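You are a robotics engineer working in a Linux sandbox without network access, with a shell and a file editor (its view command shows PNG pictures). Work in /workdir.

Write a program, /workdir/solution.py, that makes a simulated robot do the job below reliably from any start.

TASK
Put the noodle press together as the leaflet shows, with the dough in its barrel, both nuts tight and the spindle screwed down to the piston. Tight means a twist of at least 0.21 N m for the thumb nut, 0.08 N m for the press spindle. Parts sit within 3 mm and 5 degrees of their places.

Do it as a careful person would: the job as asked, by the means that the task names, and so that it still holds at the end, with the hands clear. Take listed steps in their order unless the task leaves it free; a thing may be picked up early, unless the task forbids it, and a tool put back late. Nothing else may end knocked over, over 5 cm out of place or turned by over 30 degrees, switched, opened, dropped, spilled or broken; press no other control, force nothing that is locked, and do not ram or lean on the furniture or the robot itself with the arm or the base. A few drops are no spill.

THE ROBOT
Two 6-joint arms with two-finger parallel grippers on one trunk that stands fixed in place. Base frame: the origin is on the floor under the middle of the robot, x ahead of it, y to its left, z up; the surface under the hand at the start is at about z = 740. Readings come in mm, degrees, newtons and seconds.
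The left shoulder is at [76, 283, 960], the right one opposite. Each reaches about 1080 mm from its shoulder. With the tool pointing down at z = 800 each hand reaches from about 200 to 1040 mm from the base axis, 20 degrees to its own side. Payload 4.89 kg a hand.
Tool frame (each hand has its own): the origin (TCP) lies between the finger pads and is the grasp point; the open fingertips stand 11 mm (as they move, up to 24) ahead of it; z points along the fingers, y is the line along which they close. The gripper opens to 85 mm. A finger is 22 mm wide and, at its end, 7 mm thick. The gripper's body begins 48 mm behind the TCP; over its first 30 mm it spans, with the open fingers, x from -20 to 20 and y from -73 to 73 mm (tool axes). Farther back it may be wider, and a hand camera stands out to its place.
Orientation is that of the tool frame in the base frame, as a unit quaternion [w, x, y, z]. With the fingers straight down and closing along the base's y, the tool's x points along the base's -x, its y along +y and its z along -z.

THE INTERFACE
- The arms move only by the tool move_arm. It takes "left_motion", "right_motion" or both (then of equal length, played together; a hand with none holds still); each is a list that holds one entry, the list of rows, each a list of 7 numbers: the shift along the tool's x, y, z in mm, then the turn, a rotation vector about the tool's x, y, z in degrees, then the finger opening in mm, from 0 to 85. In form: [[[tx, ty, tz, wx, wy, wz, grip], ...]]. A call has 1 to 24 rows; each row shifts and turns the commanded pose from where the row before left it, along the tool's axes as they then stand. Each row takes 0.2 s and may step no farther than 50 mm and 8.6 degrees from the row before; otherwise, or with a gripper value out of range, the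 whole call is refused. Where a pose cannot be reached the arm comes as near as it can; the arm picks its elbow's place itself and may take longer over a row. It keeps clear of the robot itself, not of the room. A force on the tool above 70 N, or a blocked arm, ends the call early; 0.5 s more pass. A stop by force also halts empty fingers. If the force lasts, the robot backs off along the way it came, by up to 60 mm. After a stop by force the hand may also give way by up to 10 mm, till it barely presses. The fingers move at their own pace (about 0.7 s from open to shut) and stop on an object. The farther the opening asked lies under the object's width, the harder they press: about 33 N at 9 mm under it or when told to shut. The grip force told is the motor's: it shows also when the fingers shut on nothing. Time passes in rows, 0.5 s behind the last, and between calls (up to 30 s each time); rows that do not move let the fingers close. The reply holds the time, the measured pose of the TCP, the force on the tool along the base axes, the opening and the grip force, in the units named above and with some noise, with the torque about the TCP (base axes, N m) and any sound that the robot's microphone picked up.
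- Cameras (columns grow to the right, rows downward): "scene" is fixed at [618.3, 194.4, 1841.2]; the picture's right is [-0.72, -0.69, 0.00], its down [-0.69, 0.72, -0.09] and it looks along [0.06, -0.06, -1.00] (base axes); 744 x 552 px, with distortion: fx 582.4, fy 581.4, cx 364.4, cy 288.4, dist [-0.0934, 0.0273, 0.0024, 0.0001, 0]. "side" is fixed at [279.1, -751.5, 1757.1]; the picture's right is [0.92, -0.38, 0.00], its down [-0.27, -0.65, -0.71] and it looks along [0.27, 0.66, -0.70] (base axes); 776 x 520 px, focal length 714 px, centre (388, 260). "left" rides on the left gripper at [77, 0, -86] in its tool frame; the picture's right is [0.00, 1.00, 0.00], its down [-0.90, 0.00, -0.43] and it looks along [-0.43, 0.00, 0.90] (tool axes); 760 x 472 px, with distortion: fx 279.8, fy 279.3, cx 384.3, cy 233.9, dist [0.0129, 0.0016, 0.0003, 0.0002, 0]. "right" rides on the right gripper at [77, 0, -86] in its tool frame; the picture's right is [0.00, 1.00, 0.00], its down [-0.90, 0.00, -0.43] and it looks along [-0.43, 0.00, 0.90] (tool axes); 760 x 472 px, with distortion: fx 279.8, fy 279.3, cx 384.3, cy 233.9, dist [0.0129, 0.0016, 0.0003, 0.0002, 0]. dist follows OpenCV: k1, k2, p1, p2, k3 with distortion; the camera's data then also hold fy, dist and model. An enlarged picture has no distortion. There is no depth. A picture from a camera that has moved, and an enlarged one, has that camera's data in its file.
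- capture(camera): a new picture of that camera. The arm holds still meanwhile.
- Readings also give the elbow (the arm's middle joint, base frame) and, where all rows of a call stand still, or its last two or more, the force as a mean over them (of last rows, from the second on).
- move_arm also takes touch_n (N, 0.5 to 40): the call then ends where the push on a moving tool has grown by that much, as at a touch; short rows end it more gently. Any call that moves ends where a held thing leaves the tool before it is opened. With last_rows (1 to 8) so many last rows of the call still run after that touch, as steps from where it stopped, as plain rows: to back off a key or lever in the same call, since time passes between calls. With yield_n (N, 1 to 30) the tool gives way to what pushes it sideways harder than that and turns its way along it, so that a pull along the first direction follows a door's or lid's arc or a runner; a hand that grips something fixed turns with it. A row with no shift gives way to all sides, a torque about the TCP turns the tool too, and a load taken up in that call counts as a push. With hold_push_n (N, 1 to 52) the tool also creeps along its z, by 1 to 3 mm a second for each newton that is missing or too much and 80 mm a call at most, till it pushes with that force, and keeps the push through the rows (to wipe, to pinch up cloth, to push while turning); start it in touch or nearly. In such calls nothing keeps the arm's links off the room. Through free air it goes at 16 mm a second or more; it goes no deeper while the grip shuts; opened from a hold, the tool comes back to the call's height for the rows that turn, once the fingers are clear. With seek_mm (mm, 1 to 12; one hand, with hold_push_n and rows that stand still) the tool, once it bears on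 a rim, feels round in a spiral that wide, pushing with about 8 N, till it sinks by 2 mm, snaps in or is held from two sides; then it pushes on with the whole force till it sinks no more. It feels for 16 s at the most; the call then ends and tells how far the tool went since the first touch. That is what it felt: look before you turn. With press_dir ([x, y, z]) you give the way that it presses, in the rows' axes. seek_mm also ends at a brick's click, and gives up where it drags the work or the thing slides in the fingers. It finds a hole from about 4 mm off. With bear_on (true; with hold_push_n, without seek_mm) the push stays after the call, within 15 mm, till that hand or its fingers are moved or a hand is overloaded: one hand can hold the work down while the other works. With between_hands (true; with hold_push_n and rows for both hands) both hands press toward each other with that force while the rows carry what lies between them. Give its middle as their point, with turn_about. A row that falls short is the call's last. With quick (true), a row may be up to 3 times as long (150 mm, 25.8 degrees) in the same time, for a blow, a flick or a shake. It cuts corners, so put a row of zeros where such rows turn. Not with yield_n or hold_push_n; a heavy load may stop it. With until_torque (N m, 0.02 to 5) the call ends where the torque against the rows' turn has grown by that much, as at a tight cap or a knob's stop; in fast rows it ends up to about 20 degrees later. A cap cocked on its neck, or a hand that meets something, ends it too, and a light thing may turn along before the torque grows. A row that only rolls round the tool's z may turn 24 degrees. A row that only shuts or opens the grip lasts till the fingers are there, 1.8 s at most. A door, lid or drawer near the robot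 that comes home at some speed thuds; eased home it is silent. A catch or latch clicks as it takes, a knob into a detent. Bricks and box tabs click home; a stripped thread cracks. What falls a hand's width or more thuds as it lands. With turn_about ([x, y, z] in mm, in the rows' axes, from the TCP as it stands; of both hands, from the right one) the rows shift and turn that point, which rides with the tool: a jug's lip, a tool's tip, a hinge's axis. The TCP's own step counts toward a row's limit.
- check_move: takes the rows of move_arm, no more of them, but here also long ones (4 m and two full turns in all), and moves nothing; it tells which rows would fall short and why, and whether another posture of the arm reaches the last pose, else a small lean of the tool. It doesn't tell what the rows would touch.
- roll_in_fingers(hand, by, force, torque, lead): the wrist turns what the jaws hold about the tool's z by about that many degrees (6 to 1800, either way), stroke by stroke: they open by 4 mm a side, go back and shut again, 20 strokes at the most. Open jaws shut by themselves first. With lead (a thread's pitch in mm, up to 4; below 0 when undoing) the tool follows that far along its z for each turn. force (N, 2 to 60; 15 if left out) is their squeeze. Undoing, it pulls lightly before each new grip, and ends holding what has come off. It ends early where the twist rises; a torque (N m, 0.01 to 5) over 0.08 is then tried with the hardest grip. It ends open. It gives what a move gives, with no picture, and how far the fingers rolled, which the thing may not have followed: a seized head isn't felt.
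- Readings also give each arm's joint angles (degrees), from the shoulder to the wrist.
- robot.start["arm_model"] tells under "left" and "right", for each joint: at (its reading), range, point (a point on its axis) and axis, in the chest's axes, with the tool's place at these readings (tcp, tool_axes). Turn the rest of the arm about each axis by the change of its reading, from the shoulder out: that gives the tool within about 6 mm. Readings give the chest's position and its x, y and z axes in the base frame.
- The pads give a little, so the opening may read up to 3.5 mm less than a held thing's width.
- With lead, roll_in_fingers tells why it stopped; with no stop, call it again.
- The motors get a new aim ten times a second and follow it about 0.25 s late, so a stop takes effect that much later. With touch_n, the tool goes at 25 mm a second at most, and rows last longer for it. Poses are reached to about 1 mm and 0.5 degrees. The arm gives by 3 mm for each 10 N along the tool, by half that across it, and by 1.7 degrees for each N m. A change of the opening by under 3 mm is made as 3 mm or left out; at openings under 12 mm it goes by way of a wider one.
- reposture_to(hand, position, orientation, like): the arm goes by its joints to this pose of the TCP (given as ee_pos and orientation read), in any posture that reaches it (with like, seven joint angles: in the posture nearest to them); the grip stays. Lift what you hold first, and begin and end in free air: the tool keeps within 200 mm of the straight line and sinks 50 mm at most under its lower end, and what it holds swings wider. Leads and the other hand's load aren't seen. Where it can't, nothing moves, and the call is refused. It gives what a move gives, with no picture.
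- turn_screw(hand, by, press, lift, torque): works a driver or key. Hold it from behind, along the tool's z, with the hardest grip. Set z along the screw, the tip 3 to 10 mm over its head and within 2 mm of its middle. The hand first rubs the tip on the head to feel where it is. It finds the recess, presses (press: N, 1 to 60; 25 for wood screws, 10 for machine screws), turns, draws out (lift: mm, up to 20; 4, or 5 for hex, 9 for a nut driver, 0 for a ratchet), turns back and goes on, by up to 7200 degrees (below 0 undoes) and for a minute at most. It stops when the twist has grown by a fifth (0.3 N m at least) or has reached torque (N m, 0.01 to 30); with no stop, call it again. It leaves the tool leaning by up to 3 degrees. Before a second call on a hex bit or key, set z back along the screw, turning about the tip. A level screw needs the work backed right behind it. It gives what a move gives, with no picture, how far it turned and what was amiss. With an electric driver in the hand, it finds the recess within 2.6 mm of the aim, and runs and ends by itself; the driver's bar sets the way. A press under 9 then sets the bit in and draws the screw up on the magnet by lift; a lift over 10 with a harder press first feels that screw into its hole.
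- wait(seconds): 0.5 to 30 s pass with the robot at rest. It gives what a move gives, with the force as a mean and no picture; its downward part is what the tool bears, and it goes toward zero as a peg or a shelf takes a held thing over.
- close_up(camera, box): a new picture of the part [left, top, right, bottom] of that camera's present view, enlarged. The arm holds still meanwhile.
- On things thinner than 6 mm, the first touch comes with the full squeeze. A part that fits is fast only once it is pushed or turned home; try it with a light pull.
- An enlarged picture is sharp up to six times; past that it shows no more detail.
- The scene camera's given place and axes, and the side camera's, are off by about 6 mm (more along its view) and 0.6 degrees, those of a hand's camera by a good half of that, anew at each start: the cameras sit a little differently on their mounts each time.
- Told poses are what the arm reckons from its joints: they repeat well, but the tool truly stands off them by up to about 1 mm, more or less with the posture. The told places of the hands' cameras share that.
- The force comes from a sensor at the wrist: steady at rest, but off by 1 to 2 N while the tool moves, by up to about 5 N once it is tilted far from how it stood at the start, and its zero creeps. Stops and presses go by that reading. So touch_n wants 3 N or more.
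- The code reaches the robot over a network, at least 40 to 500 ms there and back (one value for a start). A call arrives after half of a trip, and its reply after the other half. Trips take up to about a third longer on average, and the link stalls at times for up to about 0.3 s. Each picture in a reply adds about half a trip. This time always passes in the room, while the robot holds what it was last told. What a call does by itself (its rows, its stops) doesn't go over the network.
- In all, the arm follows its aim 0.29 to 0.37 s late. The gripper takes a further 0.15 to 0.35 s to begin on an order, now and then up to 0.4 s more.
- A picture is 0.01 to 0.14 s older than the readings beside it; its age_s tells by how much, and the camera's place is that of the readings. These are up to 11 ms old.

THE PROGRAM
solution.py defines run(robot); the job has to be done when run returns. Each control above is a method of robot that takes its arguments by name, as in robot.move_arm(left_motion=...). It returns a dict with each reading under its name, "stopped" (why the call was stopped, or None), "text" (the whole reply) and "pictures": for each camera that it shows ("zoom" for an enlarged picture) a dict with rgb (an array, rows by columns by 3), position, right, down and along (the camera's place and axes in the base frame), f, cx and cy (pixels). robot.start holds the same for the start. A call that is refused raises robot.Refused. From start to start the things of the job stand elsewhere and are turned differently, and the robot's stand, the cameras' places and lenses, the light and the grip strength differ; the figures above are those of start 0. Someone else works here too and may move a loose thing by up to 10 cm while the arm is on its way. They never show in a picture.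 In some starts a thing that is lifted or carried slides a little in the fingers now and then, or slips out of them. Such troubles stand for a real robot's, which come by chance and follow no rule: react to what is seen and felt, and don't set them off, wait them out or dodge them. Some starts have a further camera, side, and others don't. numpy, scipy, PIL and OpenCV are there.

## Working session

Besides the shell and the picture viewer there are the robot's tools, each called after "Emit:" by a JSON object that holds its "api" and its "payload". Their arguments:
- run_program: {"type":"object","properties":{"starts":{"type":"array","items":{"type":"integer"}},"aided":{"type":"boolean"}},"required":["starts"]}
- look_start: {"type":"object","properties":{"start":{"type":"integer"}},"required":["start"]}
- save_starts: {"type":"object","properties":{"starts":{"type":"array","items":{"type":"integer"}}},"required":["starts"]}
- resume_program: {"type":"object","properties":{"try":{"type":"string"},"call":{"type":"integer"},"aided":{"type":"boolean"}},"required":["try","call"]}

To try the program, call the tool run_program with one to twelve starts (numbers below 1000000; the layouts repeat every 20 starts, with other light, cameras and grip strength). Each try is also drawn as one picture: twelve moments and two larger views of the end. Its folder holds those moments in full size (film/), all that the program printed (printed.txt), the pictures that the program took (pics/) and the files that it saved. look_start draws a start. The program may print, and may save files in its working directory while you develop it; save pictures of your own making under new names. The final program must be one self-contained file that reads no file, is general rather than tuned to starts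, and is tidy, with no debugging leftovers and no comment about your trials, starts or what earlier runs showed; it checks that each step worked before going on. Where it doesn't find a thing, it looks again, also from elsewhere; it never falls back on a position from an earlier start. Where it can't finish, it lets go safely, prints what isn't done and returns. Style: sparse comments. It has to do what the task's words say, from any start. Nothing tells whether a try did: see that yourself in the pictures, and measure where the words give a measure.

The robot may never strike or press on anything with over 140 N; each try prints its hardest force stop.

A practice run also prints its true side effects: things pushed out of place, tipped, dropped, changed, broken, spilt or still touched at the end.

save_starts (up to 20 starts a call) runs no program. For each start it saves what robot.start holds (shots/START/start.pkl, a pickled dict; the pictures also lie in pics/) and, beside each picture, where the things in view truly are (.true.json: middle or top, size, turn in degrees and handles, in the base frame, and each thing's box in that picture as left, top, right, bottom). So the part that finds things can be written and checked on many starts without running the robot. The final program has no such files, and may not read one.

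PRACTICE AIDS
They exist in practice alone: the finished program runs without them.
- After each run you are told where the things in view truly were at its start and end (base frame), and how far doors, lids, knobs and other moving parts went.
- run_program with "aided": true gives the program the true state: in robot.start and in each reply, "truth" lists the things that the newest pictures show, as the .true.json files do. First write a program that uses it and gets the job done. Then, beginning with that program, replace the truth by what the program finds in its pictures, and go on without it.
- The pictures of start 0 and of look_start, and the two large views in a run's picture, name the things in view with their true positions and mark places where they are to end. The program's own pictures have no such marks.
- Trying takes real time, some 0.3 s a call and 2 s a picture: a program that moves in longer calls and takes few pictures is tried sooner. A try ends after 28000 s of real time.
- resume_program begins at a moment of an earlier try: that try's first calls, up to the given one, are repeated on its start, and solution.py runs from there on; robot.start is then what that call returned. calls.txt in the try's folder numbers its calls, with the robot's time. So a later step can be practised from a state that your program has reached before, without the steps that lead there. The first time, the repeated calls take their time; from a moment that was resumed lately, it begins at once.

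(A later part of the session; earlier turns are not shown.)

View /workdir/view/a.png

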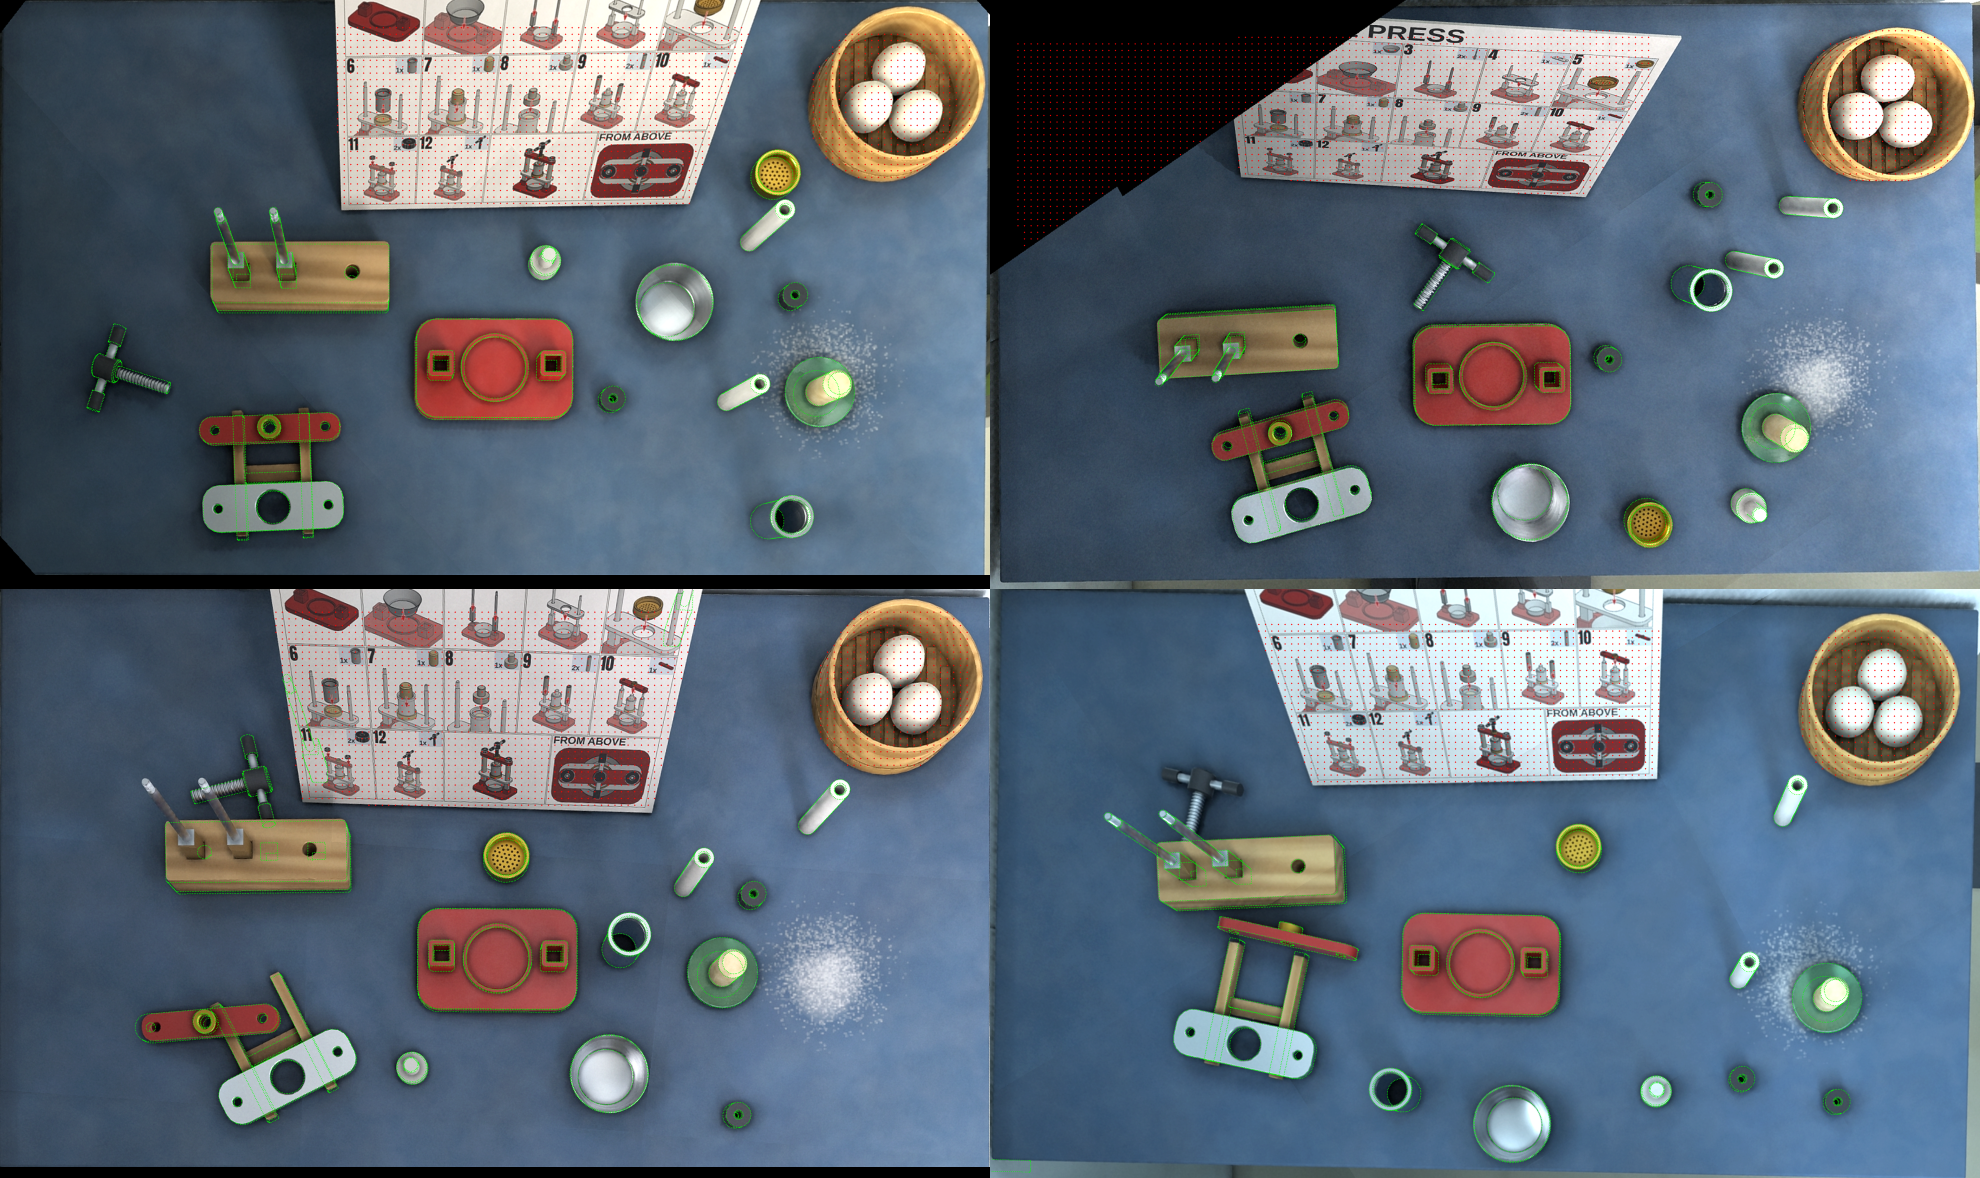

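```bash
cd /workdir && wc -l src/* tools/* exp/*
```

```text
  253 src/10_geometry.py
  110 src/20_parts.py
  106 src/30_arm.py
  272 src/40_vision.py
  105 src/50_hand.py
  175 src/60_world.py
   33 tools/dev.py
   55 tools/measure.py
   17 tools/mont.py
   13 tools/ortho.py
    7 tools/show.py
    8 tools/truth.py
   72 exp/lib0.py
 1226 total
```

```bash
cd /workdir && cat src/10_geometry.py src/20_parts.py
```

```text
"""Assembles the noodle press: finds each part by its outline, plans a grasp, fits it and checks it."""
import itertools
from collections import namedtuple
from functools import cache

import cv2
import numpy as np
from scipy.spatial.distance import cdist
from scipy.spatial.transform import Rotation

norm = np.linalg.norm
UP = np.array([0.0, 0.0, 1.0])
DICE = np.random.default_rng(0)
PAINTS = ["table", "red", "brass", "wood", "green", "dough", "light", "black", "steel"]


# ---------------------------------------------------------------- poses (4 x 4, mm and degrees)

def shift(x=0.0, y=0.0, z=0.0):
    T = np.eye(4)
    T[:3, 3] = x, y, z
    return T


def turn(x=0.0, y=0.0, z=0.0):
    T = np.eye(4)
    T[:3, :3] = cv2.Rodrigues(np.radians([x, y, z]).astype(float))[0]
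    return T


def inv(T):
    out = np.eye(4)
    out[:3, :3] = T[:3, :3].T
    out[:3, 3] = -T[:3, :3].T @ T[:3, 3]
    return out


def apply(T, X):
    return np.asarray(X, float) @ T[:3, :3].T + T[:3, 3]


def at(T, position):
    out = T.copy()
    out[:3, 3] = position
    return out


def rotvec(T):
    return np.degrees(Rotation.from_matrix(T[:3, :3]).as_rotvec())


def unit(v):
    return v / (norm(v, axis=-1, keepdims=True) + 1e-12)


def wrap(angle):
    return (angle + 180) % 360 - 180


def heading(v):
    return np.degrees(np.arctan2(v[1], v[0]))


def lean(T):
    return np.degrees(np.arccos(np.clip(T[2, 2], -1, 1)))


def between(A, B, share):
    return at(A @ turn(*(rotvec(inv(A) @ B) * share)), A[:3, 3] + share * (B[:3, 3] - A[:3, 3]))


def spread(low, high, step):
    n = max(1, int(np.ceil(abs(high - low) / step)))
    return low + (np.arange(n) + 0.5) * (high - low) / n


# ---------------------------------------------------------------- solids

def rounded_loop(length, width, corner, step):
    """Points and outward normals round a rectangle with rounded corners."""
    a, b = length / 2 - corner, width / 2 - corner
    centres = np.array([[a, b], [-a, b], [-a, -b], [a, -b]])
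    points, normals = [], []
    for k in range(4):
        if corner > 0:
            angle = spread(k * np.pi / 2, (k + 1) * np.pi / 2, min(step / corner, 0.8))
            n = np.c_[np.cos(angle), np.sin(angle)]
            points.append(centres[k] + corner * n)
            normals.append(n)
        side = centres[(k + 1) % 4] - centres[k]
        if norm(side) > 1e-6:
            share = spread(0, 1, step / norm(side))[:, None]
            n = np.tile(unit(np.array([side[1], -side[0]])), (len(share), 1))
            points.append(centres[k] + share * side + corner * n)
            normals.append(n)
    return np.vstack(points), np.vstack(normals)


def rounded_distance(xy, length, width, corner):
    qx, qy = np.abs(xy[..., 0]) - length / 2 + corner, np.abs(xy[..., 1]) - width / 2 + corner
    return np.hypot(np.maximum(qx, 0), np.maximum(qy, 0)) + np.minimum(np.maximum(qx, qy), 0) - corner


def lifted(xy, z):
    return np.c_[xy, np.broadcast_to(z, len(xy))]


def level_edge(xy, normals, z):
    return np.c_[lifted(xy, z), -normals[:, 1], normals[:, 0], np.zeros(len(xy))]


class Lathe:
    """A solid turned about z; the profile lists (radius, height) anticlockwise."""

    def __init__(self, paint, profile, frame=np.eye(4)):
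        self.paint, self.frame = paint, frame
        self.profile = np.array(profile, float)
        self.sides = list(zip(self.profile, np.roll(self.profile, -1, 0)))
        self.origin = np.array([-20.0, self.profile[:, 1].min() - 4])
        polygon = self.profile.copy()
        polygon[polygon[:, 0] == 0, 0] = -19
        mask = np.zeros(((polygon.max(0) + 4 - self.origin) * 10).astype(int)[::-1], np.uint8)
        cv2.fillPoly(mask, [np.round((polygon - self.origin) * 10).astype(np.int32)], 1)
        self.table = (cv2.distanceTransform(1 - mask, cv2.DIST_L2, 5)
                      - cv2.distanceTransform(mask, cv2.DIST_L2, 5)) / 10

    def distance(self, X):
        column = ((np.hypot(X[..., 0], X[..., 1]) - self.origin[0]) * 10 + 0.5).astype(int)
        row = ((X[..., 2] - self.origin[1]) * 10 + 0.5).astype(int)
        return self.table[row.clip(0, self.table.shape[0] - 1), column.clip(0, self.table.shape[1] - 1)]

    def creases(self, step):
        return [level_edge(*rounded_loop(2 * r, 2 * r, r, step), z) for r, z in self.profile if r > 0]

    def limbs(self, eye, step):
        edges = []
        for a, b in self.sides:
            if b[1] - a[1] < 2.5:
                continue
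            cosine = (a[0] + (b[0] - a[0]) / (b[1] - a[1]) * (eye[2] - a[1])) / (norm(eye[:2]) + 1e-9)
            if abs(cosine) < 0.95:
                rz = a + spread(0, 1, step / norm(b - a))[:, None] * (b - a)
                for sign in (1, -1):
                    angle = np.arctan2(eye[1], eye[0]) + sign * np.arccos(cosine)
                    plane = np.array([[np.cos(angle), np.sin(angle), 0], UP])
                    edges.append(np.c_[rz @ plane, np.tile(unit(b - a) @ plane, (len(rz), 1))])
        return edges

    def skin(self, step):
        patches = []
        for a, b in self.sides:
            if a[0] + b[0] > 0:
                slope = unit(b - a)
                for r, z in a + spread(0, 1, step / norm(b - a))[:, None] * (b - a):
                    xy, n = rounded_loop(2 * r, 2 * r, r, step)
                    patches.append(np.c_[lifted(xy, z), lifted(n * slope[1], -slope[0])])
        return patches


class Slab:
    """A rounded rectangle between two heights; a hole is (x, width, corner radius, chamfer)."""

    def __init__(self, paint, length, width, low, high, corner=0.0, holes=(), frame=np.eye(4), bevel=0.0):
        self.paint, self.frame, self.bevel = paint, frame, bevel
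        self.size, self.low, self.high, self.holes = (length, width, corner), low, high, holes

    def distance(self, X):
        above = X[..., 2] - self.high
        d = rounded_distance(X, *self.size)
        d = np.maximum(np.maximum(d, (d + above + self.bevel) * 0.7), np.maximum(self.low - X[..., 2], above))
        for x, width, corner, chamfer in self.holes:
            inner = -rounded_distance(X - [x, 0, 0], width, width, corner)
            d = np.maximum(d, np.maximum(inner, (inner + above + chamfer) * 0.7))
        return d

    def creases(self, step):
        length, width, corner = self.size
        edges = [level_edge(*rounded_loop(length - 2 * less, width - 2 * less, max(corner - less, 0), step), z)
                 for less, z in {(0, self.low), (0, self.high - self.bevel), (self.bevel, self.high)}]
        for x, width, corner, chamfer in self.holes:
            for wider, z in {(0, self.high - chamfer), (chamfer, self.high), (0, self.low + chamfer)}:
                xy, n = rounded_loop(width + 2 * wider, width + 2 * wider, corner and corner + wider, step)
                edges.append(level_edge(xy + [x, 0], n, z))
        return edges

    def limbs(self, eye, step):
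        length, width, corner = self.size
        xy = rounded_loop(length, width, max(corner, 0.01), 2.0)[0]
        bearing = wrap(heading((xy - eye[:2]).T) - heading(-eye[:2]))
        z = spread(self.low, self.high - self.bevel, step)
        return [np.c_[lifted(np.tile(xy[k], (len(z), 1)), z), np.tile(UP, (len(z), 1))]
                for k in (bearing.argmin(), bearing.argmax()) if np.ptp(bearing) < 170]

    def skin(self, step):
        length, width, _ = self.size
        xy, n = rounded_loop(*self.size, step)
        patches = [np.c_[lifted(xy, z), lifted(n, 0)] for z in spread(self.low, self.high, step)]
        xy = np.array(list(itertools.product(spread(-length / 2, length / 2, step),
                                             spread(-width / 2, width / 2, step))))
        xy = xy[self.distance(lifted(xy, self.high - 1)) < -0.5]
        return patches + [np.c_[lifted(xy, z), lifted(0 * xy, up)] for z, up in ((self.low, -1), (self.high, 1))]


def moved(T, rows):
    return np.c_[apply(T, rows[:, :3]), rows[:, 3:6] @ T[:3, :3].T, rows[:, 6:]]


def box_span(low, high, X, ray):
    """Where rays from the points X enter and leave a box."""
    a, b = (low - X) / (ray + 1e-9), (high - X) / (ray + 1e-9)
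    return np.minimum(a, b).max(-1).clip(0.5), np.maximum(a, b).min(-1)


class Shape:
    """A union of solids. Edges are rows of point and tangent, the skin rows of point, normal and paint."""

    def __init__(self, *solids):
        self.solids = solids
        skins = [(moved(s.frame, np.vstack(s.skin(4.0))), PAINTS.index(s.paint)) for s in solids]
        skin = np.vstack([np.c_[rows, np.full(len(rows), paint)] for rows, paint in skins])
        self.skin = DICE.permutation(skin[self.distance(skin[:, :3] + 0.5 * skin[:, 3:6]) > 0])
        self.points = np.vstack([self.skin[:, :3], self.creases(4.0)[:, :3]])
        self.low, self.high = self.points.min(0), self.points.max(0)
        self.middle = (self.low + self.high) / 2
        self.radius = norm(self.points - self.middle, axis=1).max()

    def distance(self, X):
        return np.min([s.distance(apply(inv(s.frame), X)) for s in self.solids], axis=0)

    @cache
    def creases(self, step):
        return np.vstack([moved(s.frame, np.vstack(s.creases(step))) for s in self.solids])

    def hides(self, X, eye):
        ray = unit(eye - X)
        first, last = box_span(self.low, self.high, X, ray)
        hidden = last > first
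        if hidden.any():
            first, last = first[hidden, None], last[hidden, None]
            way = first + (last - first) * np.linspace(0, 1, 32) ** np.where(first < 1, 1.6, 1)
            hidden[hidden] = (self.distance(X[hidden, None] + way[..., None] * ray[hidden, None]) < -0.25).any(1)
        return hidden

    def outline(self, eye, step):
        limbs = [moved(s.frame, edge) for s in self.solids for edge in s.limbs(apply(inv(s.frame), eye), step)]
        edges = np.vstack([self.creases(step)] + limbs)
        return edges[~self.hides(edges[:, :3], eye)]

    def face(self, eye, count):
        ray = unit(eye - self.skin[:, :3])
        facing = (ray * self.skin[:, 3:6]).sum(1)
        skin = self.skin[facing > 0.2 + 0.8 * (np.arange(len(facing)) * 0.618 % 1)][:count]
        return skin[~self.hides(skin[:, :3], eye)]


# ---------------------------------------------------------------- the things of the job

def rod(paint, radius, low, high, chamfer=0.0, frame=np.eye(4)):
    corners = [(radius - chamfer, low), (radius, low + chamfer), (radius, high - chamfer), (radius - chamfer, high)]
    return Lathe(paint, [(0, low), *dict.fromkeys(corners), (0, high)], frame)


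COLUMN_OFFSET = 66.0
HOLDER_SOCKETS = (-15, -70)
HANDLE = shift(z=79) @ turn(x=90)
SHAPES = {
    "foot": Shape(
        Slab("red", 190, 120, 0, 14, 26, bevel=0.6),
        Lathe("red", [(37.4, 14), (40.8, 14), (40.8, 17.7), (37.4, 17.7)]),
        *[Slab("red", 30, 30, 14, 38, 4.5, [(0, 18.5, 0, 1.3)], shift(x)) for x in (-COLUMN_OFFSET, COLUMN_OFFSET)]),
    "holder": Shape(Slab("wood", 210, 70, 0, 8, 4),
                    Slab("wood", 210, 70, 8, 38, 4, [(x, 20, 0, 0) for x in HOLDER_SOCKETS] + [(60, 16, 8, 0)])),
    "rest": Shape(Slab("wood", 68, 12, 0, 8), *[Slab("wood", 12, 150, 0, 16, frame=shift(x)) for x in (-40, 40)]),
    "saucer": Shape(Lathe("green", [(0, 0), (28, 0), (42, 12), (28, 4), (0, 4)])),
    "dish": Shape(Lathe("steel", [(0, 0), (34, 0), (46, 29), (44.8, 29), (33.2, 1.2), (0, 1.2)])),
    "column": Shape(Slab("steel", 18, 18, 0, 66), rod("steel", 5, 66, 180), rod("steel", 4, 180, 198)),
    "plate": Shape(Slab("light", 168, 56, 0, 8, 20, [(-66, 11, 5.5, 0), (0, 40, 20, 0), (66, 11, 5.5, 0)])),
    "die": Shape(Lathe("brass", [(0, 0), (18.2, 0), (19.6, 1.4), (19.6, 8), (27, 8), (27, 21), (24, 21),
                                 (22.5, 19.5), (22.5, 12), (0, 12)])),
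    "barrel": Shape(Lathe("steel", [(19, 0), (22, 0), (22, 58), (24.5, 58), (24.5, 62), (20.5, 62), (19, 60.5)])),
    "dough": Shape(Lathe("dough", [(0, 0), (13, 0), (16.5, 5), (16.5, 45), (13, 50), (0, 50)])),
    "piston": Shape(rod("light", 18.5, 0, 16, 1.5), rod("light", 9, 14, 36, 1.2)),
    "tube": Shape(Lathe("light", [(6.75, 0), (11, 0), (11, 94), (6.75, 94), (5.5, 92.7), (5.5, 1.3)])),
    "bar": Shape(Slab("red", 168, 32, 0, 12, 15, [(-66, 11, 5.5, 0), (0, 15, 7.5, 0), (66, 11, 5.5, 0)]),
                 Lathe("brass", [(7.5, 12), (13.5, 12), (13.5, 22), (9, 22), (7.5, 20.5)])),
    "nut": Shape(Lathe("brass", [(5.5, 0), (9, 0), (9, 4), (4.2, 4), (4.2, 1.3)]),
                 Lathe("black", [(4.2, 4), (14.8, 4), (14.8, 17), (5.5, 17), (4.2, 15.7)])),
    "spindle": Shape(rod("steel", 7, 0, 64.5), rod("black", 14, 64.5, 92.5, 1.5), rod("steel", 5, -33, 33, frame=HANDLE),
                     rod("black", 7.5, -53, -31, frame=HANDLE), rod("black", 7.5, 31, 53, frame=HANDLE)),
}

# The turn about its axis after which a thing looks the same again; the others are round.
SPIN = {"foot": 180, "holder": 360, "rest": 180, "column": 90, "plate": 180, "bar": 180, "spindle": 180}
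REVERSIBLE = {"tube", "dough", "plate"}

# The ways in which a thing can rest, the usual one first.
UPRIGHT, LYING, UPTURNED = np.eye(4), turn(y=90), turn(x=180)
ATTITUDES = {kind: [UPRIGHT] for kind in SHAPES} | {
    "dish": [UPRIGHT, UPTURNED], "column": [UPRIGHT, LYING], "die": [UPRIGHT, LYING, UPTURNED],
    "barrel": [UPRIGHT, turn(y=87.5), UPTURNED], "dough": [UPRIGHT, LYING], "tube": [UPRIGHT, LYING],
    "piston": [UPRIGHT, LYING, turn(y=115), UPTURNED], "nut": [UPRIGHT, LYING, UPTURNED],
    "bar": [UPRIGHT, turn(x=90), turn(y=172)], "spindle": [turn(y=91), turn(y=50), UPTURNED]}

# A way to hold a part: the frame between the pads, the width there, how far the fingertips reach past it,
# the turns about the part's axis and the tilts about the closing line that are possible, and a cost.
Hold = namedtuple("Hold", "frame width depth turns tilts cost")
ROUND, SQUARE, ENDS = range(0, 360, 15), range(0, 360, 90), (0, 180)
STEEP, ANY = (0, 15, 30), (0, 15, 30, 45, 60, 75, 90, 120, 135, 150, 180)
HOLDS = {
    "dish": [Hold(shift(0, 42, 22) @ turn(x=-22), 5, 10, ROUND, (0, 15), 0)],
    "column": [Hold(shift(z=165), 10, 15, ROUND, STEEP, 0), Hold(shift(z=56), 18, 3, SQUARE, (45, 60, 75, 90, 120), 2),
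               Hold(shift(z=88), 10, 2, ROUND, (45, 60, 75, 90, 120), 4)],
    "plate": [Hold(shift(0, 22.5, 4), 11, 6, ENDS, STEEP, 0), Hold(shift(0, 22.5, 4), 11, 2, ENDS, (0,), 2),
              Hold(shift(z=4), 56, 2, ENDS, STEEP, 4)],
    "die": [Hold(shift(z=15), 54, 4.5, ROUND, ANY, 0)],
    "barrel": [Hold(shift(z=58), 49, 17, ROUND, (0, 15), 0), Hold(shift(z=32), 44, 10, ROUND, ANY[3:], 2)],
    "dough": [Hold(shift(z=42), 33, 8, ROUND, ANY[:7], 0), Hold(shift(z=28), 33, 8, ROUND, ANY[:7], 1)],
    "piston": [Hold(shift(z=28), 18, 8, ROUND, ANY[:7], 0), Hold(shift(z=9), 37, 6, ROUND, ANY, 2)],
    "tube": [Hold(shift(z=80), 22, 14, ROUND, ANY[:4], 0), Hold(shift(z=55), 22, 6, ROUND, ANY[3:8], 1)],
    "bar": [Hold(shift(z=6), 32, 4, ENDS, ANY[:4], 0),
            *[Hold(shift(x, 0, 6), 32, 4, ENDS, ANY[:4], 3) for x in (-28, 28)],
            *[Hold(shift(x, 8 * y, 6) @ turn(x=-90 * y) @ turn(z=half), 12, 6, ENDS, STEEP, 3)
              for x in (-30, 30) for y in (-1, 1) for half in ENDS]],
    "nut": [Hold(shift(z=10.5), 30, 7.5, ROUND, ANY, 0)],
    "spindle": [Hold(shift(z=47), 14, 9, ENDS, (55, 70, 90, 110, 125), 0),
                Hold(shift(z=81) @ turn(z=90), 28, 4, ENDS, (0,), 0)],
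}

# The leaflet's steps: the place along and above the foot, how far the part slides to get there,
# and how far above it the hand lets go.
Step = namedtuple("Step", "kind along height slide short")
STEPS = [Step("dish", 0, 14, 12, 0), *[Step("column", x, 14, 24, 0) for x in (COLUMN_OFFSET, -COLUMN_OFFSET)],
         Step("plate", 0, 80, 132, 0), Step("die", 0, 80, 8, 0), Step("barrel", 0, 92, 9, 0),
         Step("dough", 0, 92, 62, 34), Step("piston", 0, 142, 12, 0),
         *[Step("tube", x, 88, 124, 0) for x in (-COLUMN_OFFSET, COLUMN_OFFSET)], Step("bar", 0, 182, 30, 0),
         *[Step("nut", x, 194, 18, 7) for x in (COLUMN_OFFSET, -COLUMN_OFFSET)], Step("spindle", 0, 178, 26, 16)]

# Pitch, the stroke of the wrist, the lift that frees the fingers between strokes, and the final twist in N m.
Thread = namedtuple("Thread", "pitch stroke lift twist")
THREADS = {"nut": Thread(1.25, 336, 0, 0.32), "spindle": Thread(4.0, 180, 16, 0.15)}


class Thing:
    def __init__(self, kind, pose=None):
        self.kind, self.shape, self.step = kind, SHAPES[kind], None
        self.place(pose)

    def place(self, pose):
        self.pose = pose
        if pose is not None:
            self.points, self.middle = apply(pose, self.shape.points), apply(pose, self.shape.middle)


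def both_ways(kind, pose):
    return [pose, pose @ shift(z=SHAPES[kind].high[2]) @ UPTURNED] if kind in REVERSIBLE else [pose]


def aligned(kind, pose, like):
    """The pose, turned by one of the thing's symmetries to resemble another."""
    pose = max(both_ways(kind, pose), key=lambda T: T[:3, 2] @ like[:3, 2])
    R = inv(pose) @ like
    angle, period = heading([R[0, 0] + R[1, 1], R[1, 0] - R[0, 1]]), SPIN.get(kind, 1e-6)
    return pose @ turn(z=round(angle / period) * period)
```

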